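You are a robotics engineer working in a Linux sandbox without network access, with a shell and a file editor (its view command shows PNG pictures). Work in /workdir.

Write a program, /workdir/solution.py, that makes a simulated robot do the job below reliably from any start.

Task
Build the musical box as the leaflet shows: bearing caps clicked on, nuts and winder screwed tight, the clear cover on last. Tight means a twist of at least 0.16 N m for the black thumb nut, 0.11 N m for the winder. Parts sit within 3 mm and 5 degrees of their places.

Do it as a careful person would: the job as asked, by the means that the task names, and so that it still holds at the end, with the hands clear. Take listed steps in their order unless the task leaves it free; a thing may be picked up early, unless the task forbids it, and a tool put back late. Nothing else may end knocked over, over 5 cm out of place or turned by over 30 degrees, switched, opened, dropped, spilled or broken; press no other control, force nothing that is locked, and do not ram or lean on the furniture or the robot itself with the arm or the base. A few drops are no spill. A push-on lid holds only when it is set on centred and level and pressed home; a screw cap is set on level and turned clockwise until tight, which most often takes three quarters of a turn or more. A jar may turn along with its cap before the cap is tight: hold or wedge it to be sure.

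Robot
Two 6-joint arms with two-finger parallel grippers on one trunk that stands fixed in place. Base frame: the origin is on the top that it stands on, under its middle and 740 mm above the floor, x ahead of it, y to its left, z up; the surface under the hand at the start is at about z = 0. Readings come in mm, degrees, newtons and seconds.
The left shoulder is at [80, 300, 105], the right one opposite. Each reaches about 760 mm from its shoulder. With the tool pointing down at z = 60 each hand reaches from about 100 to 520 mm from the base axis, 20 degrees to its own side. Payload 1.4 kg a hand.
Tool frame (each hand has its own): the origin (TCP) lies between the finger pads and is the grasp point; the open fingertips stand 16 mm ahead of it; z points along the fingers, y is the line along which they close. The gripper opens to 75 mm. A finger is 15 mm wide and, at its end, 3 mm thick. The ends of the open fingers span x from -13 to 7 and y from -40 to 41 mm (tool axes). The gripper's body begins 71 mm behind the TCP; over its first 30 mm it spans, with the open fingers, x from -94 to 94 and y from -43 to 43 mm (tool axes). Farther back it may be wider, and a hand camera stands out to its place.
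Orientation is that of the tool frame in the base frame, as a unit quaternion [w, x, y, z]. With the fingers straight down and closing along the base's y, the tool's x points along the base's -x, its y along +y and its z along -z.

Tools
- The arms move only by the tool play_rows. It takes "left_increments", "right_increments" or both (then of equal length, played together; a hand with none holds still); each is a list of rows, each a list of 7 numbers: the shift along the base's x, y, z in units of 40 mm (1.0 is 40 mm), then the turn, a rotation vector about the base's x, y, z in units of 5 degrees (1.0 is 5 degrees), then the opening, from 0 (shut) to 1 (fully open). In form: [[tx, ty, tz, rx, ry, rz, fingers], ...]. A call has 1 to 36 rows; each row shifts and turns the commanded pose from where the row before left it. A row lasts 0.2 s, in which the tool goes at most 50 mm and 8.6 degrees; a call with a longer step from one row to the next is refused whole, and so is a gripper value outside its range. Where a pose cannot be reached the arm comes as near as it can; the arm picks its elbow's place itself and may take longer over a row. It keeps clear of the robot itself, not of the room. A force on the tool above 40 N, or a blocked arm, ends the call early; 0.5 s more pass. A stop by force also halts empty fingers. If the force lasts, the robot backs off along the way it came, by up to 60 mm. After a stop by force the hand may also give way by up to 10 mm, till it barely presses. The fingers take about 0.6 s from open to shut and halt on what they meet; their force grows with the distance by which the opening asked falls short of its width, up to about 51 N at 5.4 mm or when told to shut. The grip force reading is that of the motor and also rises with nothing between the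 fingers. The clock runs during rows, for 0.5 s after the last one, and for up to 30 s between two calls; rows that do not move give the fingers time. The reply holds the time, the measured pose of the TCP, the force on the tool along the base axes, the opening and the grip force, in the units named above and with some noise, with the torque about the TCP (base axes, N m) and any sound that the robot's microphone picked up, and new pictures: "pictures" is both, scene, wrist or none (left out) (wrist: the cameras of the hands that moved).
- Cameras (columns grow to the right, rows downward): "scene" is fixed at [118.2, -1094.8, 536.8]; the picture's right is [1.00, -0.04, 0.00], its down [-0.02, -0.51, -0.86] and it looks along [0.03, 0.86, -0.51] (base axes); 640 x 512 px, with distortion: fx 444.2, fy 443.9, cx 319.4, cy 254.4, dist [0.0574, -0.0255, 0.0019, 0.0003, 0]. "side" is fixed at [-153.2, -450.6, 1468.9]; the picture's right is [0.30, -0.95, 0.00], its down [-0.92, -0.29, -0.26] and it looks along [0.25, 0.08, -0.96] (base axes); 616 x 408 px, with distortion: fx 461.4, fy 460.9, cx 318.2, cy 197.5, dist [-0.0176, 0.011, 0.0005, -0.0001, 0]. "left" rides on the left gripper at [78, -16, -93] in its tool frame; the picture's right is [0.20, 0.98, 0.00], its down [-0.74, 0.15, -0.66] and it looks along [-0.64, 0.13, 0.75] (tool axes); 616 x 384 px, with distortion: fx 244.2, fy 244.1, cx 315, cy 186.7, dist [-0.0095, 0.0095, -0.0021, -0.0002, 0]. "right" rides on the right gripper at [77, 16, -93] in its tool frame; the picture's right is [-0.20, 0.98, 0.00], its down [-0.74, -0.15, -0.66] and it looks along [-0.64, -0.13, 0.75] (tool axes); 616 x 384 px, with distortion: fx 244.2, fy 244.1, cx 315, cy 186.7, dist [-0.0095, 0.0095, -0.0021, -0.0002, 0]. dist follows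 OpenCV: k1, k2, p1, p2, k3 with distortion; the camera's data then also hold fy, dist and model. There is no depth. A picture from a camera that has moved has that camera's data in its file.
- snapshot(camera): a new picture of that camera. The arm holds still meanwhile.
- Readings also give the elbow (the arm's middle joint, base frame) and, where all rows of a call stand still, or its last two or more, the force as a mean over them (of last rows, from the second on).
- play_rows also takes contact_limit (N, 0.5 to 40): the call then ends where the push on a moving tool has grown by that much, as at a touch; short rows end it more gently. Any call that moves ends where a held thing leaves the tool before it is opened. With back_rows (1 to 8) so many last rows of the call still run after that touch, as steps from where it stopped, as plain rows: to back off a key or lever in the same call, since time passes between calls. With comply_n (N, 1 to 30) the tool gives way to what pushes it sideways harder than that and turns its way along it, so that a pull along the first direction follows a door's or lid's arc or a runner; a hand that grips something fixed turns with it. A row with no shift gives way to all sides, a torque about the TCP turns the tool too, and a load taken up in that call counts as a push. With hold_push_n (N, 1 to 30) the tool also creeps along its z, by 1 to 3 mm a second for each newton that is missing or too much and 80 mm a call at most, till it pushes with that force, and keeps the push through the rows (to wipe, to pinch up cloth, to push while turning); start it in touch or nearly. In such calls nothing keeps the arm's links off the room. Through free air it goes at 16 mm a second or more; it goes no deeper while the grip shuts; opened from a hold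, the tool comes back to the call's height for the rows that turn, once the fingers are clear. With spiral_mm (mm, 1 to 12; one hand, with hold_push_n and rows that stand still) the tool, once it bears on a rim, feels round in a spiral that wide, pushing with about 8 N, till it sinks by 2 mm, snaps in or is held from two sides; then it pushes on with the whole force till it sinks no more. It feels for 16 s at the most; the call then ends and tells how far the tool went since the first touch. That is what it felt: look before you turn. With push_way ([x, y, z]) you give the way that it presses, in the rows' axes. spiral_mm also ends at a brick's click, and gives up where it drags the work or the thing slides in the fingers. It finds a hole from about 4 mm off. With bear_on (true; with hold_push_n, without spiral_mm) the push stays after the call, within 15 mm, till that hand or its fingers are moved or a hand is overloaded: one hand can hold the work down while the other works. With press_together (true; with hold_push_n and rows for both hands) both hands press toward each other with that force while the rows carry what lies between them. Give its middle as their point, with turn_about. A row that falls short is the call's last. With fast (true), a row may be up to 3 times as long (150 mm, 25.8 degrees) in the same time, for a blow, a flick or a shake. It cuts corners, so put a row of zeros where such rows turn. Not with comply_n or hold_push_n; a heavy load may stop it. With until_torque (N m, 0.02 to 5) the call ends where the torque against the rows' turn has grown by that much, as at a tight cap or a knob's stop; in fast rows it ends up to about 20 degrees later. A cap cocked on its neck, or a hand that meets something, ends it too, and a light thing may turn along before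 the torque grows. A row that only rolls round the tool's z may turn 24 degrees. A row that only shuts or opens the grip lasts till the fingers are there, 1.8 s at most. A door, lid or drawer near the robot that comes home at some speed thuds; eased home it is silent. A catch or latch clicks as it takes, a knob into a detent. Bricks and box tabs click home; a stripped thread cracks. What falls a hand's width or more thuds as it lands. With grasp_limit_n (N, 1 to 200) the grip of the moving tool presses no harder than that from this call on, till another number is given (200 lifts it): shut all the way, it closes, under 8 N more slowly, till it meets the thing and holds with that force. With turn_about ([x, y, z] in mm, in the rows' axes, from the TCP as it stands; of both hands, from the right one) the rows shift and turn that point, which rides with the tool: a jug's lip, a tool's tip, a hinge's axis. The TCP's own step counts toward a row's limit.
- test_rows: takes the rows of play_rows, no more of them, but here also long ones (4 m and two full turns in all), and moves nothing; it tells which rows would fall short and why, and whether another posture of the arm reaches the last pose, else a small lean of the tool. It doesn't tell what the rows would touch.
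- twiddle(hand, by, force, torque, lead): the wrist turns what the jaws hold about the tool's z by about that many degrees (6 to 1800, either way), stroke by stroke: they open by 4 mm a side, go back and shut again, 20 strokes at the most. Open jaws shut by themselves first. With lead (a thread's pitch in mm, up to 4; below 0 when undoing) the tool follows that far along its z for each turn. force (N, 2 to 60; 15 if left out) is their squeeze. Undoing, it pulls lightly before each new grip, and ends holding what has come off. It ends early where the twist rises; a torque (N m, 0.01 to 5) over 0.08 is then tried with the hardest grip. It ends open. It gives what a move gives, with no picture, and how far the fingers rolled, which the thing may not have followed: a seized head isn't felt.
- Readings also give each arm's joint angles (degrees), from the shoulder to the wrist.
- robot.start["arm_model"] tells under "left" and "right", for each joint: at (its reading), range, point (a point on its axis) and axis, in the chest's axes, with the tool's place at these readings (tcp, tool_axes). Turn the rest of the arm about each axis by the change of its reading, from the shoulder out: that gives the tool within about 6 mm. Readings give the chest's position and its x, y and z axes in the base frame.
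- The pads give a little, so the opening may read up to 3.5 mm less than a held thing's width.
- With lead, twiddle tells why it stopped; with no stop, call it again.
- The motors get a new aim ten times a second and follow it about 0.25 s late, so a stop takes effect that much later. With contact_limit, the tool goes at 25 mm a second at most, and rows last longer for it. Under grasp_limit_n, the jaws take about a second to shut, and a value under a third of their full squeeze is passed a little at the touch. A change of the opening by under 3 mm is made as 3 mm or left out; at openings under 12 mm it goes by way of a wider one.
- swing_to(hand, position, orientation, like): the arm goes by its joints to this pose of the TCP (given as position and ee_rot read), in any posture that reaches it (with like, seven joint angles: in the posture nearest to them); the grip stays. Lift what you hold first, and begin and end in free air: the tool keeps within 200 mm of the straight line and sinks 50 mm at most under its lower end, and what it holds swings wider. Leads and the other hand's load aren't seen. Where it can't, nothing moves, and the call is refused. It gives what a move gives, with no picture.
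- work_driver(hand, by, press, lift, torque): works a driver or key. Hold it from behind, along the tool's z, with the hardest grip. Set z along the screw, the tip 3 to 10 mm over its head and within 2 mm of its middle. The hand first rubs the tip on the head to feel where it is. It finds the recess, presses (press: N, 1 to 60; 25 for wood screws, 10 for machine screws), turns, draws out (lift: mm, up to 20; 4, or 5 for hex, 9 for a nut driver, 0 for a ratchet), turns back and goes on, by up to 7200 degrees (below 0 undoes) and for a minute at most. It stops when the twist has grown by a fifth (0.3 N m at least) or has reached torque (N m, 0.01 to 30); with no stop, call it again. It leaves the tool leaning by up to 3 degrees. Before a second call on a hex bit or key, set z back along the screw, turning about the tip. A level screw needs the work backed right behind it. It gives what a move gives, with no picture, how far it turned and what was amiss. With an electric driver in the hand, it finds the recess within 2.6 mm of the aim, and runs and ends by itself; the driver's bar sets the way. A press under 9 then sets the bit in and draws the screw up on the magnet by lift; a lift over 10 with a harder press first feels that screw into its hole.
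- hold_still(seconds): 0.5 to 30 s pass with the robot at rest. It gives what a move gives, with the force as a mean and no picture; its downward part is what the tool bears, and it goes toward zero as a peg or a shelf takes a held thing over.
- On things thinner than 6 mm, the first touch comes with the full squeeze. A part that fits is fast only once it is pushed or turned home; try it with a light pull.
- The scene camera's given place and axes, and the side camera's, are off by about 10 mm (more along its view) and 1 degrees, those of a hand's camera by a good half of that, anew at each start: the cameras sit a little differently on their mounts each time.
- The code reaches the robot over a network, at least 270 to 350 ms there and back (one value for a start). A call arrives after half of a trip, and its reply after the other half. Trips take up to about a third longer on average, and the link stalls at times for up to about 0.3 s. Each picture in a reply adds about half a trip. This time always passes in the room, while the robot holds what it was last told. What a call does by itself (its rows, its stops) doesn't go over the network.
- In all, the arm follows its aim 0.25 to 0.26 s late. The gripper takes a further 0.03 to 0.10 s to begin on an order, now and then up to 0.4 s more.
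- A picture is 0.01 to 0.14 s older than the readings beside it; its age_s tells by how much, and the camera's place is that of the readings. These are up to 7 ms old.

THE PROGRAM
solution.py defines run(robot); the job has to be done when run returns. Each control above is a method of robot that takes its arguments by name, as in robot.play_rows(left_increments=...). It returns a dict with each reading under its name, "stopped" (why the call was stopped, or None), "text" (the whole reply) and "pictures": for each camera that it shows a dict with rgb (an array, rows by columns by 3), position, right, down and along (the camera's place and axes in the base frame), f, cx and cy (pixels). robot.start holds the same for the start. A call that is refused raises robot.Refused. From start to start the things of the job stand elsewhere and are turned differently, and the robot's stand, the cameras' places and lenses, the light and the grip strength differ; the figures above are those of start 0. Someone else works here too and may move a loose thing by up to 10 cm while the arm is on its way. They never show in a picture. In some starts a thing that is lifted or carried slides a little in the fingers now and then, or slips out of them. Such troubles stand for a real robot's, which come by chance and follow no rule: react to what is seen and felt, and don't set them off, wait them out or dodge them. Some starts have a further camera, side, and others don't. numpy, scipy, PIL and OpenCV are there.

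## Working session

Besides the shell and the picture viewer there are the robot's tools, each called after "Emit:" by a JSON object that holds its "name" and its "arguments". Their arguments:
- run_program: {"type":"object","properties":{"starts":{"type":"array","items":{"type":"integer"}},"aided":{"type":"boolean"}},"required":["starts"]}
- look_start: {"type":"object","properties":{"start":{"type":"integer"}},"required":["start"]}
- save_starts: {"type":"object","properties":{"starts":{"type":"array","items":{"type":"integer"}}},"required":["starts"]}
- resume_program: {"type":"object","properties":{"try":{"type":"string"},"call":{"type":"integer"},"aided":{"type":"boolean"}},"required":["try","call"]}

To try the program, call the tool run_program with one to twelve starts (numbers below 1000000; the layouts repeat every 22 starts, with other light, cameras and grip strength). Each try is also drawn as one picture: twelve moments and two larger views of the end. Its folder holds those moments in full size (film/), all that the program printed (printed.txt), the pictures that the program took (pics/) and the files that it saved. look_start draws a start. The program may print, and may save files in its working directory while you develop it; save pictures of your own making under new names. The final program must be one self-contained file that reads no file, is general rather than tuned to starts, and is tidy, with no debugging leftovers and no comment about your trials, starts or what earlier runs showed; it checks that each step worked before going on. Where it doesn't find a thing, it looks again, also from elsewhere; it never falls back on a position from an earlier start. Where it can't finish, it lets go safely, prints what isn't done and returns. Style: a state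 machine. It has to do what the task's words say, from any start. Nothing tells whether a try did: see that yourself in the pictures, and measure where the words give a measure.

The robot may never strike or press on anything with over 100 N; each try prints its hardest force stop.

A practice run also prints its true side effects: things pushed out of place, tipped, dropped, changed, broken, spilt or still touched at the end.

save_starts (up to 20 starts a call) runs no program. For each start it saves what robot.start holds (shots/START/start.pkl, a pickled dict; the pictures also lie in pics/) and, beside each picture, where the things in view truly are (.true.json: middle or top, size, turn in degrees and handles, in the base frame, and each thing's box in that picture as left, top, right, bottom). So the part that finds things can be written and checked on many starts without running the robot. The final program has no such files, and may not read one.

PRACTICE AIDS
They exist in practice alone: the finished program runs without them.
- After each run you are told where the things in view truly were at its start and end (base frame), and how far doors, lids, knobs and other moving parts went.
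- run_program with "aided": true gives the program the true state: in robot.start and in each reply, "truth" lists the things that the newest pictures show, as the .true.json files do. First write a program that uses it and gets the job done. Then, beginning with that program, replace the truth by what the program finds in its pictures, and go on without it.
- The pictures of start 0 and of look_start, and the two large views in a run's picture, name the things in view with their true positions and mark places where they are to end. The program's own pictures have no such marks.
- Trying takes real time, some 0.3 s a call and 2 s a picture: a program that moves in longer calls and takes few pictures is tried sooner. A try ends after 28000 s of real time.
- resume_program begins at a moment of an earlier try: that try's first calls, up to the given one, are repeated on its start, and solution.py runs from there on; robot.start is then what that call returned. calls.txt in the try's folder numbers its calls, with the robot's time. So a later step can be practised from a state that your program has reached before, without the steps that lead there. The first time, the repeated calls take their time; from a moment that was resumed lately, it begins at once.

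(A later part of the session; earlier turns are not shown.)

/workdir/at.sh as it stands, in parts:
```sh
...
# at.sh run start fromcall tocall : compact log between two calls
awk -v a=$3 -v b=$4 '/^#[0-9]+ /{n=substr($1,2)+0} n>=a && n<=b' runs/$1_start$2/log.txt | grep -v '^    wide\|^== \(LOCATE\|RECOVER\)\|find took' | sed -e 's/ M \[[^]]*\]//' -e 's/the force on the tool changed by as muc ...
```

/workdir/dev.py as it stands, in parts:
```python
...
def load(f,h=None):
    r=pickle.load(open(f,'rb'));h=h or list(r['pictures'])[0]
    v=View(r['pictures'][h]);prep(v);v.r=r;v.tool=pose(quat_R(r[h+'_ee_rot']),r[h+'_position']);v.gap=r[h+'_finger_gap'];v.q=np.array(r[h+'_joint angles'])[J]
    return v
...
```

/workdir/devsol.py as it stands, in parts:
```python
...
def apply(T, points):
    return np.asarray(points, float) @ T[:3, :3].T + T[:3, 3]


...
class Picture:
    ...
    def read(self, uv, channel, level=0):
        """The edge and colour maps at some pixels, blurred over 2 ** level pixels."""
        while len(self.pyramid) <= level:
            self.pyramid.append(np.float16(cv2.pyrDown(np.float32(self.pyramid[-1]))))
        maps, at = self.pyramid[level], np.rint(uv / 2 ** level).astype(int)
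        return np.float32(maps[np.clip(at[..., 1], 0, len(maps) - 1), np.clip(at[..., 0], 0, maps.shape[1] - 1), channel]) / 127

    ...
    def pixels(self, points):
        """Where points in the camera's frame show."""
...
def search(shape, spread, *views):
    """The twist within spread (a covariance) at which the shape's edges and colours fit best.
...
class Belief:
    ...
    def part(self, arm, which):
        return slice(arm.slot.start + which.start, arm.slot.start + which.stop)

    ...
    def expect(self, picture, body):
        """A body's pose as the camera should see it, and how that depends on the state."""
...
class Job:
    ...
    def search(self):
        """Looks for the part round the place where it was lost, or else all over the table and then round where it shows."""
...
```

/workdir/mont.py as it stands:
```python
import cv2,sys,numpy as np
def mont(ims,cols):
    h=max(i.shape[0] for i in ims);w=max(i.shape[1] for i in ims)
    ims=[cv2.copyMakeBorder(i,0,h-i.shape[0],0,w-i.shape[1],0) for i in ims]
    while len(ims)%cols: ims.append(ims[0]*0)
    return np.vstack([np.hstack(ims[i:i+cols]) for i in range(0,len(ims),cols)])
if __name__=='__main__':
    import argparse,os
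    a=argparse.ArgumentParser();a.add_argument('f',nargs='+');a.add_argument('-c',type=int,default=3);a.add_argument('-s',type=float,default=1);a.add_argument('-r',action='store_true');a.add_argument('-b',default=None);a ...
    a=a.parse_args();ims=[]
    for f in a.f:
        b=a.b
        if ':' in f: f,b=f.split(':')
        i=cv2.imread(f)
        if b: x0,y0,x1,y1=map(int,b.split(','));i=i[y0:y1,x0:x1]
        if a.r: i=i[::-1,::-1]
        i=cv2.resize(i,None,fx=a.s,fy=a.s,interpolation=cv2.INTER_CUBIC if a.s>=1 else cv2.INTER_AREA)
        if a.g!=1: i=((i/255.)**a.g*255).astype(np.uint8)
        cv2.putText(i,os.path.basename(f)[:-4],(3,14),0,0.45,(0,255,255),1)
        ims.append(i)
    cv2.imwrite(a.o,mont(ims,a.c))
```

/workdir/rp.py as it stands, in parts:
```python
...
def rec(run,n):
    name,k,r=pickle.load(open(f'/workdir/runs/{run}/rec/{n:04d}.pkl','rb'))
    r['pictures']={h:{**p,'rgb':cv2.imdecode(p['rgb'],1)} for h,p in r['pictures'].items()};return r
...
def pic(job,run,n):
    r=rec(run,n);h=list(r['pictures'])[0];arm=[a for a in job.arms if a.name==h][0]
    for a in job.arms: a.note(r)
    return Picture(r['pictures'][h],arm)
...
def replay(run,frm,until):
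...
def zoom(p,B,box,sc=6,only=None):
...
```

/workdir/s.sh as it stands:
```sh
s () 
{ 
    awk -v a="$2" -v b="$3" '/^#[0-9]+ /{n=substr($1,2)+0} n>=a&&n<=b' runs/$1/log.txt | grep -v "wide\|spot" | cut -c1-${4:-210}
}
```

```bash
cd /workdir && . ./s.sh && s 030_start43 274 345 170 | grep -v "meas\| test" | sed 's/stops so far.*//; s/, cpu.*//' | cut -c1-170 | awk '!/^#/ || /conta|STOP|heard/' | head -90; ls runs/030_start43 runs/030_start43/fit | head -20
```

```text
== PLAN cap  [call 275, setbacks 10
   leg SET_DOWN right * [ 300. -264.    0.] part at [ 258.52 -142.32   29.01] cpu 1.0
== SET_DOWN cap  [call 275, setbacks 10
#280 t532 r n8 [ -0.7  -1.  -12.6  -0.   -0.6   0.5] conta=4.0 -> p [311.2, -256.3, 26.4] F [0.0, -0.1, 1.9] M [-0.03, 0.01, 0.03] gap 26.0 50.4 STOP row 6 (right hand): 
!! SETBACK no hand can take it to its place @ set_down
== RECOVER cap  [call 282, setbacks 11
== LOCATE cap  [call 283, setbacks 11
== PLAN cap  [call 283, setbacks 11
   leg GRASP right 1 last part at [ 99.28 -39.06   0.01] cpu 0.8
== GRASP cap  [call 284, setbacks 11
#290 t547 r n6 [ -1.    0.1 -20.    0.5  -0.    0.1] conta=5.0 -> p [104.9, -30.8, 29.5] F [0.5, 1.0, 0.9] M [-0.03, 0.02, 0.04] gap 41.0 0.1  
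== PLAN cap  [call 292, setbacks 11
   leg INSERT right * last part at [ 99.85 -40.04  28.21] cpu 0.8
== INSERT cap  [call 292, setbacks 11
      off [-0.97 -0.31 29.01] tilt 0.2
#296 t558 r n2 [ 1.4  0.5 -2.3 -0.6  0.5 -0.1] conta=15.0 -> p [246.6, 158.3, 109.9] F [0.6, -0.4, -0.4] M [0.02, 0.0, 0.0] gap 26.0 50.0  
      off [ 1.39  2.99 27.52] tilt 0.5
#297 t559 r n2 [-1.3 -2.2 -1.5 -0.4  0.2  0.1] conta=15.0 -> p [245.4, 154.8, 107.8] F [-0.3, 0.6, -0.4] M [0.01, -0.01, -0.01] gap 26.0 50.2  
      off [ 0.09 -1.   25.55] tilt 0.6
#298 t561 r n2 [-0.2  1.3  0.6  0.5 -0.2  0.1] conta=15.0 -> p [244.8, 156.0, 108.2] F [-0.6, -1.7, -0.6] M [0.0, -0.01, 0.01] gap 26.0 50.2  
      off [-0.49  0.43 25.87] tilt 0.2
#299 t562 r n3 [ 0.4  0.3 -8.7 -0.1 -0.1 -0.3] conta=8.0 pictu=wrist -> p [245.5, 155.9, 97.5] F [0.5, 1.6, -0.2] M [-0.01, 0.02, 0.0] gap 26.0 49.9  
      off [ 0.11 -0.05 15.19] tilt 0.5
#300 t564 r n5 [ 0.2 -0.  -7.8 -1.2 -0.2 -0. ] conta=6.0 -> p [245.3, 156.2, 91.6] F [-0.4, -1.3, -1.4] M [0.03, 0.01, 0.0] gap 26.0 49.8  
      off [-0.42  0.98  9.  ] tilt 0.3
#301 t566 r n6 [ -0.    0.2 -11.9   0.   -0.    0. ] conta=6.0 -> p [245.8, 156.2, 84.1] F [-0.9, -1.5, -0.4] M [-0.04, 0.0, -0.06] gap 26.0 50.2 STOP row 5 (right hand):
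      off [0.1  0.77 1.52] tilt 0.2
#302 t569 r n10 [ -0.1   0.2 -17.9   0.   -0.    0. ] conta=14 -> p [244.9, 156.1, 82.4] F [-0.3, -2.0, -1.7] M [0.1, 0.02, 0.0] gap 26.0 50.1 STOP row 7 (right hand): th
      off [-0.6   0.79 -0.2 ] tilt 0.8
== VERIFY cap  [call 304, setbacks 11
    insp [-0.54 -0.05  0.5  -0.94 -0.28 -0.21] [(0.68, np.float64(0.32), 0.73)]
    JUDGE NEXT_STEP [-0.54 -0.05  0.5 ] misfit [0.54 0.5  1.  ]
== NEXT_STEP cap  [call 304, setbacks 11
== LOCATE cap  [call 304, setbacks 0
== PLAN cap  [call 304, setbacks 0
   leg GRASP right 1 last part at [ 300.25 -262.5     0.02] cpu 0.0
== GRASP cap  [call 304, setbacks 0
#308 t582 r n2 [-0.8 -1.1 -1.2 -0.2  0.5  0. ] conta=15.0 -> p [312.6, -253.6, 44.9] F [0.8, -0.4, -0.4] M [0.01, 0.0, -0.06] gap 41.0 0.0  
#309 t583 r n2 [-0.5 -1.2 -0.4  0.1  0.2 -0.1] conta=15.0 -> p [312.9, -255.1, 43.9] F [-0.7, -0.1, 0.3] M [0.02, 0.01, 0.0] gap 41.0 0.1  
#310 t585 r n5 [ -0.8   0.2 -17.8   0.1  -0.5  -0. ] conta=5.0 -> p [312.3, -254.8, 27.0] F [0.1, 0.8, 0.8] M [0.02, 0.01, -0.03] gap 41.0 0.1  
== PLAN cap  [call 312, setbacks 0
   leg INSERT right * last part at [ 300.42 -261.93   28.4 ] cpu 0.0
== INSERT cap  [call 312, setbacks 0
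      off [ 1.74 -1.2  29.01] tilt 0.3
#316 t595 r n2 [-2.4  1.  -3.  -0.5  0.2  0.6] conta=15.0 -> p [244.2, 27.5, 105.7] F [-0.6, -1.4, 0.0] M [-0.03, 0.0, 0.0] gap 26.0 49.9  
      off [-0.13  0.36 25.56] tilt 0.1
#317 t596 r n3 [ 0.1 -0.3 -8.5  0.1 -0.  -0.2] conta=8.0 pictu=wrist -> p [243.1, 26.9, 96.8] F [1.2, 0.4, -0.3] M [-0.03, 0.01, 0.01] gap 26.0 50.0  
      off [-1.23 -0.44 16.7 ] tilt 0.4
#318 t598 r n2 [ 0.6  0.3 -1.  -0.1  0.2  0.1] conta=15.0 -> p [243.8, 27.2, 96.0] F [0.5, 0.0, 0.3] M [0.0, 0.02, 0.0] gap 26.0 49.6  
      off [ 0.2   0.09 15.33] tilt 0.3
#319 t600 r n6 [-0.1  0.1 -8.2 -0.1  0.2  0.2] conta=6.0 -> p [243.9, 27.6, 87.9] F [-0.6, 0.5, -0.5] M [-0.01, 0.0, 0.03] gap 26.0 49.5  
      off [0.12 0.29 7.25] tilt 0.2
#320 t602 r n6 [ -0.1   0.1 -10.3  -0.    0.    0. ] conta=6.0 -> p [244.1, 28.3, 81.8] F [-0.6, -1.1, 0.0] M [0.0, 0.03, -0.02] gap 26.0 50.5 STOP row 5 (right hand): th
      off [0.37 1.01 1.14] tilt 0.1
#321 t604 r n11 [ -0.1   0.1 -18.   -0.    0.    0. ] conta=14 -> p [243.6, 28.6, 80.9] F [-0.2, -0.3, -1.4] M [0.16, -0.09, -0.08] gap 26.0 50.1 STOP row 5 (right hand):
      off [-0.    1.53  0.19] tilt 0.7
== VERIFY cap  [call 323, setbacks 0
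    insp [-0.47 -0.42  2.26  0.79  0.12 -1.28] [(0.64, np.float64(0.79), 0.6)]
    insp [-0.44  0.33  0.85 -0.49 -0.47 -1.13] [(0.63, np.float64(0.78), 0.61), (0.73, np.float64(0.81), 0.84)]
    JUDGE NEXT_STEP [-0.44  0.33  0.85] misfit [0.55 0.85 1.32]
== NEXT_STEP comb  [call 326, setbacks 0
== LOCATE comb  [call 326, setbacks 0
== PLAN comb  [call 326, setbacks 0
   leg GRASP right 1 last part at [ 358.12 -175.3    13.94] cpu 0.0
== GRASP comb  [call 326, setbacks 0
#334 t622 r n2 [ 1.2 -1.4 -2.4 -0.3 -0.1 -0. ] conta=15.0 -> p [367.8, -169.8, 42.3] F [0.0, -0.2, 0.7] M [0.03, 0.0, 0.01] gap 68.0 0.0  
#335 t624 r n4 [  0.6   0.1 -10.   -0.1  -0.2  -0.1] conta=5.0 -> p [369.5, -168.9, 31.4] F [-1.0, 0.3, 0.7] M [-0.01, 0.02, 0.01] gap 68.0 0.0  
== PLAN comb  [call 337, setbacks 0
   leg INSERT right * last part at [ 358.53 -176.3    41.23] cpu 0.0
== INSERT comb  [call 337, setbacks 0
#341 t633 r n11 [-168.   257.7   49.3   -3.2   -1.1   28.5] pictu=wrist -> p [202.5, 88.2, 110.3] F [0.2, 1.3, 1.1] M [-0.02, -0.02, 0.01] gap 33.0 0.2 STOP row 11 (right
!! SETBACK it slipped out of the fingers @ play < follow < move < travel < insert < insert
== RECOVER comb  [call 341, setbacks 1
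== LOCATE comb  [call 343, setbacks 1
== SEARCH comb  [call 343, setbacks 1
runs/030_start43:
calls.txt
film
film.png
fit
log.txt
marks
pics
printed.txt
rec
solution.py

runs/030_start43/fit:
029_01_base.jpg
031_02_base.jpg
033_03_base.jpg
035_04_base.jpg
039_05_base.jpg
041_06_base.jpg
043_07_base.jpg
```

```bash
cd /workdir && cat > capstat.py <<'E'
import re,glob,sys
for f in sorted(glob.glob('runs/0[12]*/log.txt')+glob.glob('runs/03*/log.txt')):
    if int(f[5:8])<int(sys.argv[1]): continue
    L=open(f).read().split('\n')
    i=0
    while i<len(L):
        if L[i].startswith('== INSERT cap'):
            j=i+1
            while j<len(L) and not L[j].startswith('=='): j+=1
            B=L[i:j]
            k=next((k for k,l in enumerate(B) if 'conta=14' in l),None)
            if k is not None:
                off=B[k-1].strip()
                arm=B[k].split()[2]
                cl=[re.search(r'conta=(\d+)',l).group(1) for l in B[k:] if 'conta=' in l]
                sb=[l for l in B if l.startswith('!!')]
                print(f[5:-8],arm,off,cl,sb[0][11:35] if sb else '')
            i=j
        else: i+=1
E
python capstat.py 20
```

```text
021_start32 l off [-0.01  0.52  0.76] tilt 0.1 ['14'] 
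021_start34 l off [0.38 1.23 2.13] tilt 0.2 ['14'] 
028_start33 r off [-0.08  0.57  2.06] tilt 0.2 ['14'] 
030_start40 l off [-0.29 -0.78  1.19] tilt 0.7 ['14'] 
030_start40 l off [-0.23 -0.27  1.81] tilt 0.1 ['14'] 
030_start41 r off [-0.13 -0.53  2.33] tilt 0.3 ['14'] 
030_start41 r off [-0.32  0.97  1.92] tilt 0.5 ['14'] 
030_start42 r off [0.91 0.24 2.01] tilt 0.5 ['14'] 
030_start42 l off [-0.58  0.21  2.85] tilt 0.1 ['14'] 
030_start43 l off [-0.19  0.75  5.43] tilt 0.2 ['14', '25', '37', '10'] it does not click @ inse
030_start43 l off [0.14 0.06 5.53] tilt 0.4 ['14', '25', '37', '10'] it does not click @ inse
030_start43 r off [0.1  0.77 1.52] tilt 0.2 ['14'] 
030_start43 r off [0.37 1.01 1.14] tilt 0.1 ['14'] 
```

```bash
cd /workdir && cat > capstat.py <<'E'
import re,glob,sys
for f in sorted(glob.glob('runs/0*/log.txt')):
    if int(f[5:8])<int(sys.argv[1]): continue
    L=open(f).read().split('\n')
    i=0
    while i<len(L):
        if L[i].startswith('== INSERT '+sys.argv[2]):
            j=i+1
            while j<len(L) and not L[j].startswith('=='): j+=1
            B=L[i:j]
            out=[]
            for k,l in enumerate(B):
                if l.startswith('#') and ('STOP' in l or 'spira' in l or 'hold_' in l) and k+1<len(B) and 'off' in B[k+1]:
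                    m=re.search(r'conta=(\d+)',l)
                    o=re.search(r'\[(.*)\] tilt (.*)',B[k+1]); v=[float(x) for x in o.group(1).split()]
                    out.append(('S' if 'spira' in l else 'J' if 'hold_' in l else 'c'+m.group(1) if m else '?')+('!' if 'heard' in l else '')+':%.1f,%.1f,%.1f'%tuple(v))
            sb=[l for l in B if l.startswith('!!')]
            arm=next((l.split()[2] for l in B[::-1] if l.startswith('#') and 'test' not in l),'')
            if len(out)>=int(sys.argv[3]) or sb: print(f[5:-8].replace('_start','/'),arm,' '.join(out),sb[0][11:35] if sb else '')
            i=j
        else: i+=1
E
python capstat.py 19 cap 1
```

```text
021/32 l c6:-0.0,0.5,0.8 c14!:0.2,0.8,-0.5 
021/32 l c6:1.1,-0.9,12.8 c6:1.3,0.4,12.7 c6!:-1.0,-0.5,0.6 
021/34 l c6!:-0.6,-0.8,0.8 
021/34 l c6:0.4,1.2,2.1 c14!:0.2,1.1,0.6 
028/33 r c6:-0.1,0.6,2.1 c14!:-0.9,0.9,-0.1 
028/33 l c6!:-0.2,-0.0,1.3 
028/35 l c6!:-0.4,0.3,1.9 
028/35 l c6!:-0.2,0.4,1.0 
028/37 l c6!:-0.7,-1.1,1.9 
028/37 l c6!:0.3,0.6,2.1 
028/38 l c6!:-0.4,-0.6,1.1 
028/38 l c6!:0.5,1.0,0.8 
030/39 l c6!:-0.2,-0.1,0.3 
030/39 l c6!:-0.4,-0.8,0.6 
030/40 l  it slipped out of the fi
030/40 l c6:-0.3,-0.8,1.2 c14!:0.1,-0.7,-0.0 
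030/40 l c6:-1.3,1.0,13.1 c6:-0.2,-0.3,1.8 c14!:-0.1,0.1,0.5 
030/41 r c6:-0.1,-0.5,2.3 c14!:-0.5,0.1,0.8 
030/41 r c6:-0.3,1.0,1.9 c14!:-0.2,1.1,0.8 
030/42 r c6:0.8,-0.5,17.4 c6:0.7,-1.2,18.0 c6:0.2,-1.5,17.5 c6:1.7,-4.1,17.5 c6:0.4,-4.6,17.6 it does not go in @ inse
030/42 r c6:0.9,0.2,2.0 c14!:0.4,0.4,-0.6 
030/42 l c6:-0.6,0.2,2.9 c14!:0.0,0.3,1.2 
030/43 r  the arm does not reach t
030/43 l c6:-0.2,0.8,5.4 c14:-0.8,0.5,5.1 c25:-1.8,0.6,3.6 c37:-2.2,1.0,2.8 it does not click @ inse
030/43 l c6:0.1,0.1,5.5 c14:-0.0,0.4,5.1 c25:-1.0,1.2,3.8 c37:-1.6,1.3,2.6 it does not click @ inse
030/43 l c8:-0.1,0.5,19.8 the arm was stopped on i
030/43 r  the arm does not reach t
030/43 r c6:0.1,0.8,1.5 c14!:-0.6,0.8,-0.2 
030/43 r c6:0.4,1.0,1.1 c14!:-0.0,1.5,0.2 
```

```bash
cd /workdir && ls runs/030_start43/fit | sed -n '/^13[0-9]/p;/^14[0-9]/p;/^16/p;/^29[0-9]/p'; cat rp.py | head -60
```

```text
133_54_cap.jpg
133_55_base.jpg
135_56_cap.jpg
135_57_base.jpg
146_58_cap.jpg
146_59_base.jpg
147_60_cap.jpg
147_61_base.jpg
166_64_cap.jpg
292_25_cap.jpg
295_26_cap.jpg
295_27_base.jpg
299_28_cap.jpg
299_29_base.jpg
# replay helpers: exec(open('rp.py').read())
import glob,os,pickle,sys
_src=''.join(open(f).read() for f in sorted(glob.glob('/workdir/src/[a-y]_*.py')))+open('/workdir/devhook.py').read()
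import types
devsol=types.ModuleType('devsol');sys.modules['devsol']=devsol;exec(compile(_src,'devsol','exec'),devsol.__dict__)
globals().update({k:v for k,v in devsol.__dict__.items() if not k.startswith('__')})
devsol.log=lambda *a:print(*a) if VERB[0] else None
devsol.show=lambda *a,**k:None
VERB=[False]
def rec(run,n):
    name,k,r=pickle.load(open(f'/workdir/runs/{run}/rec/{n:04d}.pkl','rb'))
    r['pictures']={h:{**p,'rgb':cv2.imdecode(p['rgb'],1)} for h,p in r['pictures'].items()};return r
def job_at(run,n):
    ms=sorted(glob.glob(f'/workdir/runs/{run}/marks/*.pkl'),key=os.path.getmtime);m=[f for f in ms if int(os.path.basename(f)[:4])<=n][-1]
    return load_mark(m)
def pic(job,run,n):
    r=rec(run,n);h=list(r['pictures'])[0];arm=[a for a in job.arms if a.name==h][0]
    for a in job.arms: a.note(r)
    return Picture(r['pictures'][h],arm)
def crop(picture,items,r=None,size=400,text=''):
    uv=picture.pixels(apply(items[0][1],items[0][0].corners));c=(uv.max(0)+uv.min(0))/2;r=r or float(np.clip((uv.max(0)-uv.min(0)).max()*.75,45,260));sc=size/2/r
    A=np.array([[sc,0,size/2-sc*c[0]],[0,sc,size/2-sc*c[1]]])
    im=cv2.warpAffine(picture.rgb[:,:,::-1],A,(size,size),flags=cv2.INTER_CUBIC);im=((im/255.)**.8*255).astype(np.uint8)
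    for (sh,T,*o),col in zip(items,[(255,0,255),(0,255,255),(0,0,255),(255,128,0)]*9):
        if o and o[0] is None: continue
        for u,v in Outline(picture,sh,T,o[0] if o else ()).uv@A[:,:2].T+A[:,2]: cv2.circle(im,(int(u+.5),int(v+.5)),0,col,-1)
    cv2.putText(im,text,(4,14),0,.5,(0,255,255),1);return im
from mont import mont
class Stop(BaseException): pass
class Replay:
    """Feeds recorded replies; raises Stop after the picture of call `until` was used."""
    Refused=type('Refused',(Exception,),{})
    def __init__(s,run,n,until): s.run,s.n,s.until=run,n,until
    def test_rows(s,**k): return {'text':''}
    def play_rows(s,**k):
        if s.n>=s.until: raise Stop
        s.n+=1
        while not os.path.exists(f'/workdir/runs/{s.run}/rec/{s.n:04d}.pkl'): s.n+=1
        devsol.DEV['calls']=s.n;return rec(s.run,s.n)
def replay(run,frm,until):
    ms=sorted(glob.glob(f'/workdir/runs/{run}/marks/*.pkl'),key=os.path.getmtime);m=[f for f in ms if int(os.path.basename(f)[:4])<=frm][-1]
    job=load_mark(m);name=os.path.basename(m)[:-4];n=int(name[:4]);R=Replay(run,n,until);devsol.mark=lambda *a:None
    k=n
    while k>0 and not os.path.exists(f'/workdir/runs/{run}/rec/{k:04d}.pkl'): k-=1
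    for a in job.arms:
        a.robot=R
        if k: a.note(rec(run,k))
    try: job.run(State[name[5:].upper()])
    except Stop: pass
    return job
def overlay(p,B,sc=2,only=None):
    im=cv2.resize(p.rgb[:,:,::-1],None,fx=sc,fy=sc,interpolation=cv2.INTER_CUBIC);im=((im/255.)**.8*255).astype(np.uint8)
    for b in B.bodies:
        if b.T is not None and b.name!='leaflet' and (only is None or b.name in only):
            T,H=B.expect(p,b)
            for u,v in (Outline(p,b.shape,T,B.blockers(p,b)).uv+.5)*sc: cv2.circle(im,(int(u),int(v)),0,(255,0,255) if b is B.base else (0,0,255) if b.holder else (255,255,0),-1)
    return im
def zoom(p,B,box,sc=6,only=None):
    x0,y0,x1,y1=box
    im=cv2.resize(p.rgb[y0:y1,x0:x1,::-1],None,fx=sc,fy=sc,interpolation=cv2.INTER_CUBIC);im=((im/255.)**.8*255).astype(np.uint8)
```

```bash
cd /workdir && cat > t1.py <<'E'
exec(open('rp.py').read())
ims=[]
for n,frm in ((135,129),(147,144),(299,292)):
    job=replay('030_start43',frm,n)
    p=pic(job,'030_start43',n)
    B=job.belief
    T=B.expect(p,job.part)[0]
    uv=p.pixels(apply(T,job.part.shape.corners));c=((uv.max(0)+uv.min(0))/2).astype(int)
    box=(c[0]-65,c[1]-65,c[0]+65,c[1]+75)
    x0,y0,x1,y1=box
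    raw=cv2.resize(p.rgb[y0:y1,x0:x1,::-1],None,fx=4,fy=4,interpolation=cv2.INTER_CUBIC)
    ims.append(np.vstack([raw,zoom(p,B,box,4)]))
cv2.imwrite('v/a.png',np.hstack(ims))
E
OMP_NUM_THREADS=1 python t1.py 2>&1 | tail -3
```

```text
(no output)
```

View /workdir/v/a.png

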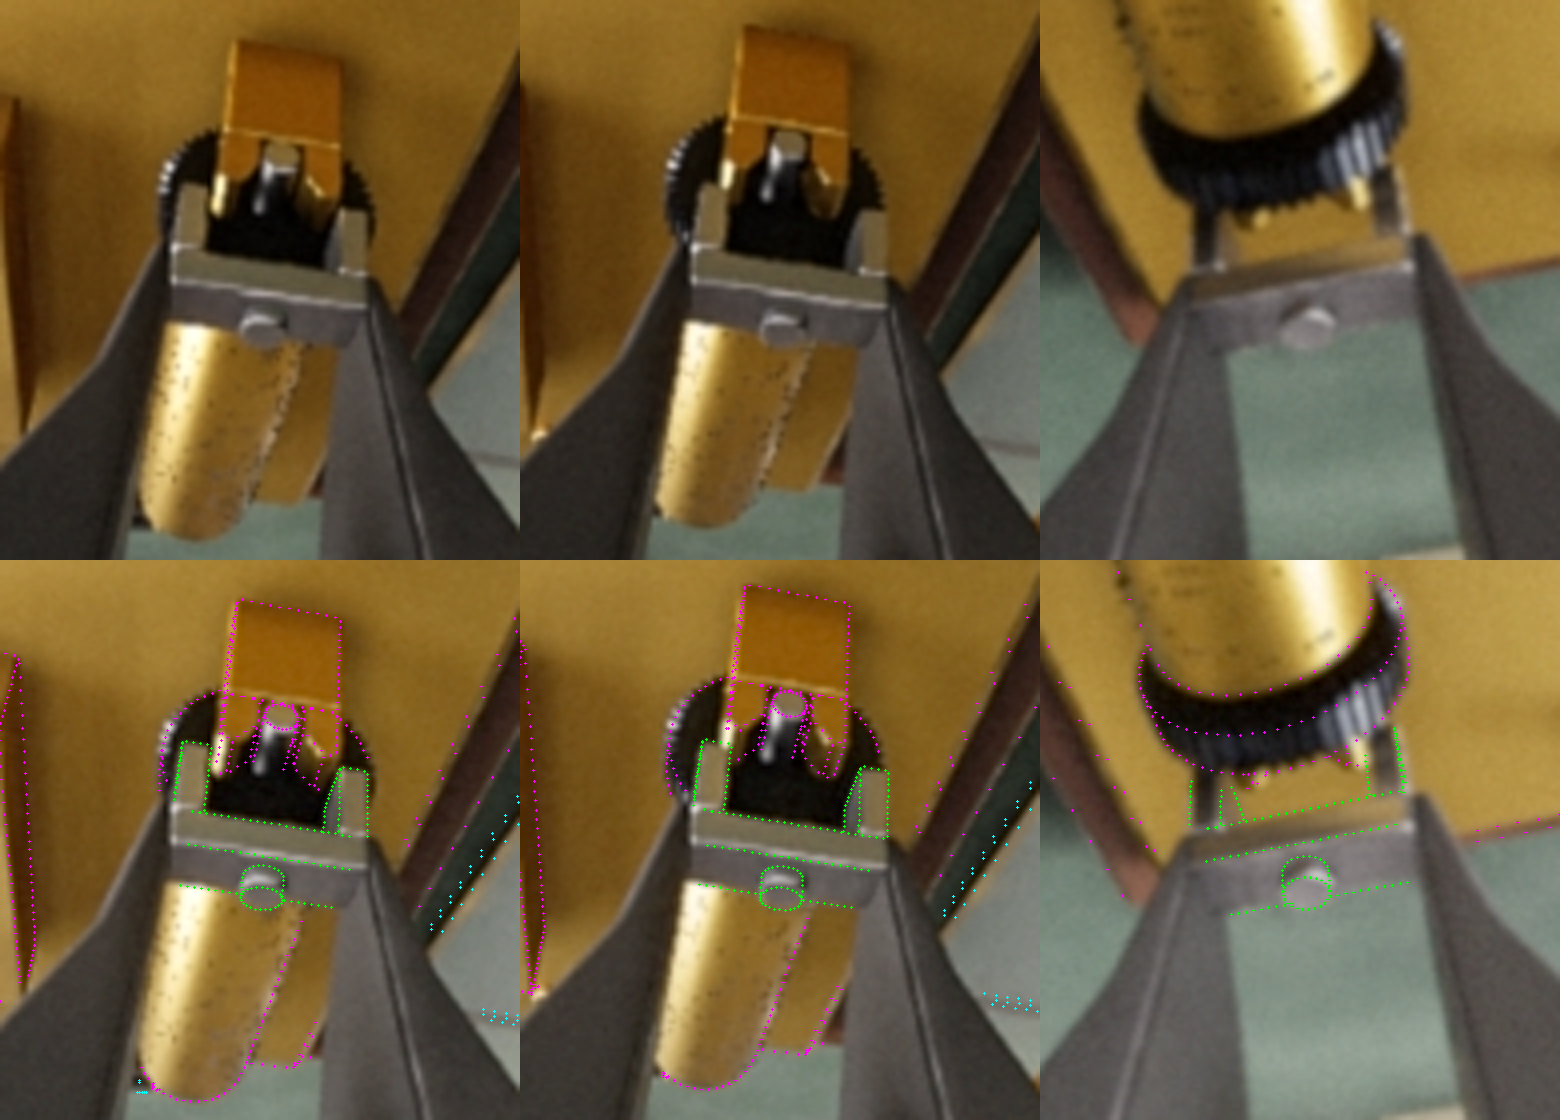

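```bash
cd /workdir && sed -n 1,158p src/a_geom.py
```

```text
import contextlib
import enum
import itertools
import math
import re

import cv2
import numpy as np
from scipy.spatial import ConvexHull
from scipy.spatial.transform import Rotation

# ---------------------------------------------------------------- geometry (mm, degrees)

X, Y, Z = np.eye(3)
DOWN = np.diag([-1.0, 1.0, -1.0])


def spin(vector):
    return Rotation.from_rotvec(np.asarray(vector, float), degrees=True).as_matrix()


def spin_of(R):
    return Rotation.from_matrix(R).as_rotvec(degrees=True)


def about(axis, angle):
    c, s = math.cos(math.radians(angle)), math.sin(math.radians(angle))
    i, j = (axis + 1) % 3, (axis + 2) % 3
    R = np.eye(3)
    R[i, i], R[i, j], R[j, i], R[j, j] = c, -s, s, c
    return R


def pose(R=None, p=(0, 0, 0)):
    T = np.eye(4)
    T[:3, 3] = p
    if R is not None:
        T[:3, :3] = R
    return T


def shift(x=0.0, y=0.0, z=0.0):
    return pose(None, (x, y, z))


def flat(x, y, z, yaw):
    return pose(about(2, yaw), (x, y, z))


def raised(T, height):
    return shift(z=height) @ T


def turn(axis, angle):
    return pose(about(axis, angle))


def inv(T):
    return pose(T[:3, :3].T, -T[:3, :3].T @ T[:3, 3])


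def apply(T, points):
    return np.asarray(points, float) @ T[:3, :3].T + T[:3, 3]


def lowest(T, points):
    points = apply(T, points)
    return points[np.argmin(points[:, 2])]


def twist(six):
    return pose(spin(six[3:]), six[:3])


def twist_of(T):
    return np.r_[T[:3, 3], spin_of(T[:3, :3])]


def adjoint(T):
    """Carries a small twist from the frame T into the frame that T is given in."""
    A = np.zeros((6, 6))
    A[:3, :3] = A[3:, 3:] = T[:3, :3]
    A[:3, 3:] = np.cross(T[:3, 3], T[:3, :3].T).T * math.pi / 180
    return A


def bearing(v):
    return math.degrees(math.atan2(v[1], v[0]))


def wrap(angle):
    return (angle + 180) % 360 - 180


def angle_between(a, b):
    return math.degrees(math.atan2(np.linalg.norm(np.cross(a, b)), np.dot(a, b)))


def apart(a, b):
    """How many mm and how many degrees two poses are apart."""
    return float(np.linalg.norm(b[:3, 3] - a[:3, 3])), float(np.linalg.norm(spin_of(b[:3, :3] @ a[:3, :3].T)))


def unit(v):
    return v / np.linalg.norm(v, axis=-1, keepdims=True)


def facing(yaw, pitch=0.0):
    """Tool axes: camera behind when looking along yaw, fingers leaning forward by pitch."""
    return about(2, yaw) @ about(1, -pitch) @ DOWN


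# ---------------------------------------------------------------- kinematics

JOINT_RANGE = np.array([[-148, 173], [-88, 118], [2, 175], [-88, 88], [2, 178], [-118, 118]], float)
COLUMN = np.array([60.0, -300.0, 105.0])
SHOULDER, UPPER_ARM, FOREARM, WRIST, HAND = 20.0, 264.0, (-60.0, 0.0, 245.0), 74.0, (-44.0, 0.0, -166.0)


def mirrored(T, side):
    """The left arm (side -1) is the mirror image of the right one (side 1)."""
    m = np.array([1.0, side, 1.0, 1.0])
    return T * np.outer(m, m)


def links(q, side):
    """The frames behind the six joints, and the tool's."""
    steps = [pose(about(2, q[0]), COLUMN), pose(about(1, q[1]), (SHOULDER, 0, 0)), pose(about(1, q[2]), (0, 0, UPPER_ARM)),
             pose(about(1, q[3] - 180), FOREARM), pose(about(0, 90 - q[4]), (0, 0, -WRIST)), pose(about(2, -q[5])),
             pose(DOWN, HAND)]
    frames, T = [], np.eye(4)
    for step in steps:
        T = T @ step
        frames.append(mirrored(T, side))
    return frames


def joints_for(T, side):
    """The joint angles that put the tool at T (one pose or an array of them); NaN where it is out of reach."""
    T = mirrored(T, side)
    x, y, z = np.moveaxis(T[..., :3, :] @ (HAND[0], 0, HAND[2], 1) - COLUMN, -1, 0)
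    q0 = np.arctan2(y, x)
    cos, sin = np.cos(q0)[..., None], np.sin(q0)[..., None]
    out, across = cos * T[..., 0, :] + sin * T[..., 1, :], cos * T[..., 1, :] - sin * T[..., 0, :]
    swing, roll = np.arcsin(np.clip(across[..., 2], -1, 1)), np.arctan2(across[..., 0], across[..., 1])
    pitch = np.arctan2(out[..., 2], -T[..., 2, 2])
    r, h = np.hypot(x, y) - SHOULDER - WRIST * np.sin(pitch), z + WRIST * np.cos(pitch)
    forearm = math.hypot(FOREARM[0], FOREARM[2])
    c = (r * r + h * h - UPPER_ARM ** 2 - forearm ** 2) / (2 * UPPER_ARM * forearm)
    bend = np.where(np.abs(c) < 1, np.arccos(np.clip(c, -1, 1)), np.nan)
    q1 = math.pi / 2 - np.arctan2(h, r) - np.arctan2(forearm * np.sin(bend), UPPER_ARM + forearm * c)
    q2 = bend + math.atan2(-FOREARM[0], FOREARM[2])
    return wrap(np.degrees(np.stack([q0, q1, q2, math.pi - q1 - q2 - pitch, math.pi / 2 - swing, roll], -1)))


def leeway(q):
    """Degrees that the joints have left to their nearest limit."""
    return np.nan_to_num(np.minimum(q - JOINT_RANGE[:, 0], JOINT_RANGE[:, 1] - q).min(-1), nan=-99.0)
```

```bash
cd /workdir && sed -n 1,227p src/e_belief.py
```

```text
# ---------------------------------------------------------------- what is believed: a Kalman filter over the arms' errors and the things' poses

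def variance(*sigmas):
    return np.diag(np.square(np.array(sigmas, float)))


class Body:
    """A thing with its pose: in the base frame, or in the tool's frame while an arm holds it.

    slot and scale are where the filter keeps the pose's error, and how much larger than its model the thing looks.
    seat is its pose on the base once it is set there; last is where it was when it was lost."""

    def __init__(self, name, shape, slot, scale):
        self.name, self.shape, self.slot, self.scale = name, shape, slot, scale
        self.T = self.holder = self.seat = self.last = None

    def own(self, spread):
        """A spread along the base's axes, or about the pads of the arm that holds the body, in the body's own frame."""
        turned = adjoint(inv(self.T) @ shift(*(PAD if self.holder else self.T[:3, 3])))
        return turned @ spread @ turned.T


class Belief:
    """Each arm has errors of its joints' zeros, a sag, errors of its camera's mount and of its own stand,
    and a rest that holds near one posture only."""

    JOINTS, MOUNT, LOCAL, STAND = slice(0, 9), slice(9, 15), slice(15, 21), slice(21, 27)
    ARM_SPREAD = variance(0.8, 1.0, 1.2, 2.5, 2.0, 3.0, 0.5, 0.5, 0.5, 7, 5, 7, 0.4, 0.4, 0.4,
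                          0.6, 0.6, 0.6, 0.2, 0.2, 0.2, 9, 5, 5, 0.7, 0.8, 0.1)

    def __init__(self):
        self.x, self.P = np.zeros(0), np.zeros((0, 0))
        self.bodies, self.base = [], None

    def allot(self, spread):
        slot = slice(len(self.x), len(self.x) + len(spread))
        self.x, self.P = np.pad(self.x, (0, len(spread))), np.pad(self.P, (0, len(spread)))
        self.P[slot, slot] = spread
        return slot

    def add(self, name, shape):
        self.bodies.append(Body(name, shape, self.allot(np.zeros((6, 6))), self.allot(variance(0.25 / shape.radius))))
        return self.bodies[-1]

    def put(self, body, T, spread, holder=None):
        """Forgets what was known of a body's pose."""
        body.T, body.holder, body.seat = T, holder, None
        self.P[body.slot], self.P[:, body.slot] = 0, 0
        self.loosen(body, spread)

    def loosen(self, body, spread):
        self.P[body.slot, body.slot] += body.own(spread)

    def lose(self, body):
        """The body's place is no longer known."""
        if body.T is not None:
            body.last = apply(self.where(body), body.shape.centre)
        body.T = body.holder = body.seat = None

    def placed(self, but=None):
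        """The bodies whose places are known."""
        return [body for body in self.bodies if body is not but and body.T is not None and (body.seat is None or self.base.T is not None)]

    def seat(self, body, seat):
        """The body now sits on the base, at this pose in the base's frame."""
        self.put(body, self.base.T @ seat, np.zeros((6, 6)))
        body.seat = seat

    def merge(self, body):
        """The body now counts as a piece of the base."""
        self.base.shape = self.base.shape.joined(body.shape, body.seat)
        self.bodies.remove(body)

    def doubt(self, arm):
        """Allows that an arm is farther off in its posture than is usual."""
        local = self.part(arm, self.LOCAL)
        self.P[local, local] += variance(3, 3, 3, 1, 1, 1)

    def part(self, arm, which):
        return slice(arm.slot.start + which.start, arm.slot.start + which.stop)

    @staticmethod
    def joint_errors(q):
        """How each joint's error follows from the zeros and the sag in the posture q."""
        frames = links(q, 1)
        out = about(2, q[0])[:, 0]
        ahead = [(apply(frames[-1], (-30, 0, -100)) - frames[i][:3, 3]) @ out for i in (1, 2, 3)]
        return np.c_[np.eye(6), np.pad(np.diag(ahead) / 400, ((1, 2), (0, 0)))]

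    def true_joints(self, arm, q):
        return q + self.joint_errors(q) @ self.x[arm.slot][self.JOINTS]

    def stand(self, arm):
        return arm.foot @ twist(self.x[arm.slot][self.STAND]) @ inv(arm.foot)

    def tool(self, arm, q):
        """Where the tool truly is when the joints read q."""
        return self.stand(arm) @ links(self.true_joints(arm, q), arm.side)[-1] @ twist(self.x[arm.slot][self.LOCAL])

    def reading_for(self, arm, T):
        """The joint readings at which the tool truly is at T."""
        true = joints_for(inv(self.stand(arm)) @ T @ inv(twist(self.x[arm.slot][self.LOCAL])), arm.side)
        q = true
        for _ in range(2):
            q = q + true - self.true_joints(arm, q)
        return q

    def rough_readings(self, arm, T):
        """The same for an array of poses, to half a degree."""
        return joints_for(inv(self.stand(arm)) @ T, arm.side) - self.x[arm.slot][:6]

    def mount(self, arm):
        return twist(self.x[arm.slot][self.MOUNT]) @ arm.mount

    def camera(self, picture):
        return self.tool(picture.arm, picture.joints) @ self.mount(picture.arm)

    def where(self, body):
        if body.seat is not None:
            return self.base.T @ body.seat
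        return body.T if body.holder is None else self.tool(body.holder, body.holder.joints) @ body.T

    def travel(self, arm, q):
        """The arm is now in the posture q: the farther it went, the less of the local error holds."""
        kept = math.exp(-np.abs((q - arm.believed_at) * (1, 1, 1, 0.7, 0.7, 0.4)).max() / 30)
        local = self.part(arm, self.LOCAL)
        self.x[local] *= kept
        self.P[local] *= kept
        self.P[:, local] *= kept
        self.P[local, local] += (1 - kept * kept) * self.ARM_SPREAD[self.LOCAL, self.LOCAL]
        arm.believed_at = q

    def drift(self, arm, q, T):
        """How the errors of an arm in the posture q move a frame T that is thought to ride with its tool."""
        H = np.zeros((6, len(self.x)))
        frames = links(self.true_joints(arm, q), arm.side)
        axes = np.array([f[:3, a] * s for f, a, s in zip(frames, (2, 1, 1, 1, 0, 2), (arm.side, 1, 1, 1, -arm.side, -arm.side))])
        screws = np.c_[np.cross([f[:3, 3] for f in frames[:6]], axes) * math.pi / 180, axes].T
        H[:, self.part(arm, self.STAND)] = adjoint(inv(T) @ arm.foot)
        H[:, self.part(arm, self.JOINTS)] = adjoint(inv(T) @ self.stand(arm)) @ screws @ self.joint_errors(q)
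        H[:, self.part(arm, self.LOCAL)] = adjoint(inv(T) @ self.tool(arm, q))
        return H

    def expect(self, picture, body):
        """A body's pose as the camera should see it, and how that depends on the state."""
        arm = picture.arm
        if body.holder is arm:
            in_tool, H = body.T, np.zeros((6, len(self.x)))
        else:
            T = self.where(body)
            in_tool, H = inv(self.tool(arm, picture.joints)) @ T, -self.drift(arm, picture.joints, T)
            if body.holder is not None:
                H += self.drift(body.holder, body.holder.joints, T)
        seen = inv(self.mount(arm)) @ in_tool
        ray = inv(seen)[:3, 3] - body.shape.centre
        H[:, self.part(arm, self.MOUNT)] = -adjoint(inv(in_tool))
        H[:, body.slot], H[:3, body.scale.start] = np.eye(6), ray
        return seen @ shift(*ray * self.x[body.scale]), H

    def blockers(self, picture, but=None):
        """All that may hide something in the picture, placed in the camera's frame."""
        arm = picture.arm
        from_tool, from_world = inv(self.mount(arm)), inv(self.camera(picture))
        found = hand_at(from_tool, picture.gap)[:3]
        found += [(body.shape, from_tool @ body.T if body.holder is arm else from_world @ self.where(body)) for body in self.placed(but)]
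        for holder in {body.holder for body in self.bodies} - {None, arm}:
            found += hand_at(from_world @ holder.tool, holder.gap)
        return found

    def unexplained(self, picture):
        """The pixels that show nothing known."""
        return np.max([picture.silhouette(*blocker) for blocker in self.blockers(picture)], 0) == 0

    def measure(self, picture, body, pinned=None, spread=None):
        """Fits a body to a picture near where it is expected.

        pinned tells to how many mm its line of sight is known; spread takes the place of what the filter knows."""
        self.travel(picture.arm, picture.joints)
        T, H = self.expect(picture, body)
        spread = H @ self.P @ H.T if spread is None else body.own(spread)
        if pinned:
            across = np.linalg.svd([inv(T)[:3, 3] - body.shape.centre])[2][1:] @ adjoint(shift(*-body.shape.centre))[:3]
            spread -= spread @ across.T @ np.linalg.solve(across @ spread @ across.T + pinned ** 2 * np.eye(2), across @ spread)
        others = self.blockers(picture, body)
        fit = Fit(picture, body.shape, T, spread, others, search(body.shape, spread, (picture, T, others)))
        fit.H = H
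        return fit

    def update(self, H, information, pull):
        PH = self.P @ H.T
        gain = PH @ np.linalg.inv(np.eye(len(H)) + information @ H @ PH)
        self.x += gain @ pull
        self.P -= gain @ information @ PH.T
        self.P = (self.P + self.P.T) / 2
        for body in self.bodies:
            if body.T is not None:
                body.T = body.T @ twist(self.x[body.slot])
            self.x[body.slot] = 0

    def learn(self, fit):
        """Takes a fit in, allowing for the models' own errors."""
        sight = inv(fit.T)[:3, 3]
        rough = variance(0.12, 0.12, 0.12, 0.08, 0.08, 0.08)
        rough[:3, :3] += np.outer(sight, sight) * 0.003 ** 2
        self.update(fit.H, *fit.softened(rough))

    def feel(self, arm, point, height, sigma=0.35):
        """Takes in that a point of the tool, or of its load if it has one, touches something that high."""
        H = self.drift(arm, arm.joints, shift(*point))[2:3]
        if arm.load is not None:
            H[:, arm.load.slot] = adjoint(inv(shift(*point)) @ self.where(arm.load))[2]
        self.update(H, np.eye(1) / sigma ** 2, np.array([height - point[2]]) / sigma ** 2)

    def see_fingers(self, picture):
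        """Finds how the camera sits on its mount from where the open fingers show."""
        lines = FingerLines(picture.gap)
        T, H = inv(self.mount(picture.arm)), np.zeros((6, len(self.x)))
        H[:, self.part(picture.arm, self.MOUNT)] = -np.eye(6)
        spread = H @ self.P @ H.T
        fits = [Fit(picture, lines, T, spread, (), search(lines, spread * wider, (picture, T, ()))) for wider in (1, 1.5, 2.5)]
        fit = max(fits, key=lambda f: f.support)
        fit.H = H
        if fit.support > 0.6:
            self.learn(fit)
        return fit.support > 0.6
```

```bash
cd /workdir && cat > t1.py <<'E'
exec(open('rp.py').read())
np.set_printoptions(precision=1,suppress=True,linewidth=200)
for n in (109,199,200,295,299,301): print(n,rec('030_start43',n)['right_joint angles'])
# elbow minimum over all recorded runs
import collections
for run in sorted(glob.glob('runs/030_*')+glob.glob('runs/028_*')):
    run=run[5:];lo=np.full(6,999.);hi=-lo
    for f in sorted(glob.glob(f'runs/{run}/rec/*.pkl'))[::2]:
        r=pickle.load(open(f,'rb'))[2]
        for h in('left','right'):
            q=np.array(r[h+'_joint angles'])[[0,1,3,4,5,6]];lo=np.minimum(lo,q);hi=np.maximum(hi,q)
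    print(run,lo,hi)
E
OMP_NUM_THREADS=1 python t1.py 2>&1 | tail -20; grep -c "does not reach\|fell short" runs/0[23]*/log.txt | grep -v ":0"
```

```text
109 [66.6, 47.1, 0.0, 41.0, 73.9, 80.0, -22.7]
199 [66.4, 47.5, 0.0, 40.8, 73.8, 80.4, -22.7]
200 [66.9, 52.9, 0.0, 31.0, 80.6, 81.5, -22.0]
295 [67.3, 53.5, 0.0, 28.9, 82.4, 82.2, -21.7]
299 [67.0, 54.2, 0.0, 30.6, 81.1, 81.8, -21.7]
301 [67.1, 54.6, 0.0, 33.0, 79.2, 82.2, -21.7]
028_start33 [-100.3  -45.    40.   -18.3   26.4 -107.6] [100.3  50.1 149.4  86.9 117.8 105.1]
028_start35 [-101.4  -36.7   28.3   -2.6   39.1 -108.1] [ 99.7  60.8 142.5  86.7 131.8 103.4]
Traceback (most recent call last):
  File "/workdir/t1.py", line 9, in <module>
    r=pickle.load(open(f,'rb'))[2]
      ~~~~~~~~~~~~~~~~~~~~~~~~~^^^
KeyError: 2
runs/020_start45/log.txt:1
runs/021_start22/log.txt:13
runs/028_start35/log.txt:1
runs/030_start41/log.txt:1
runs/030_start43/log.txt:4
```

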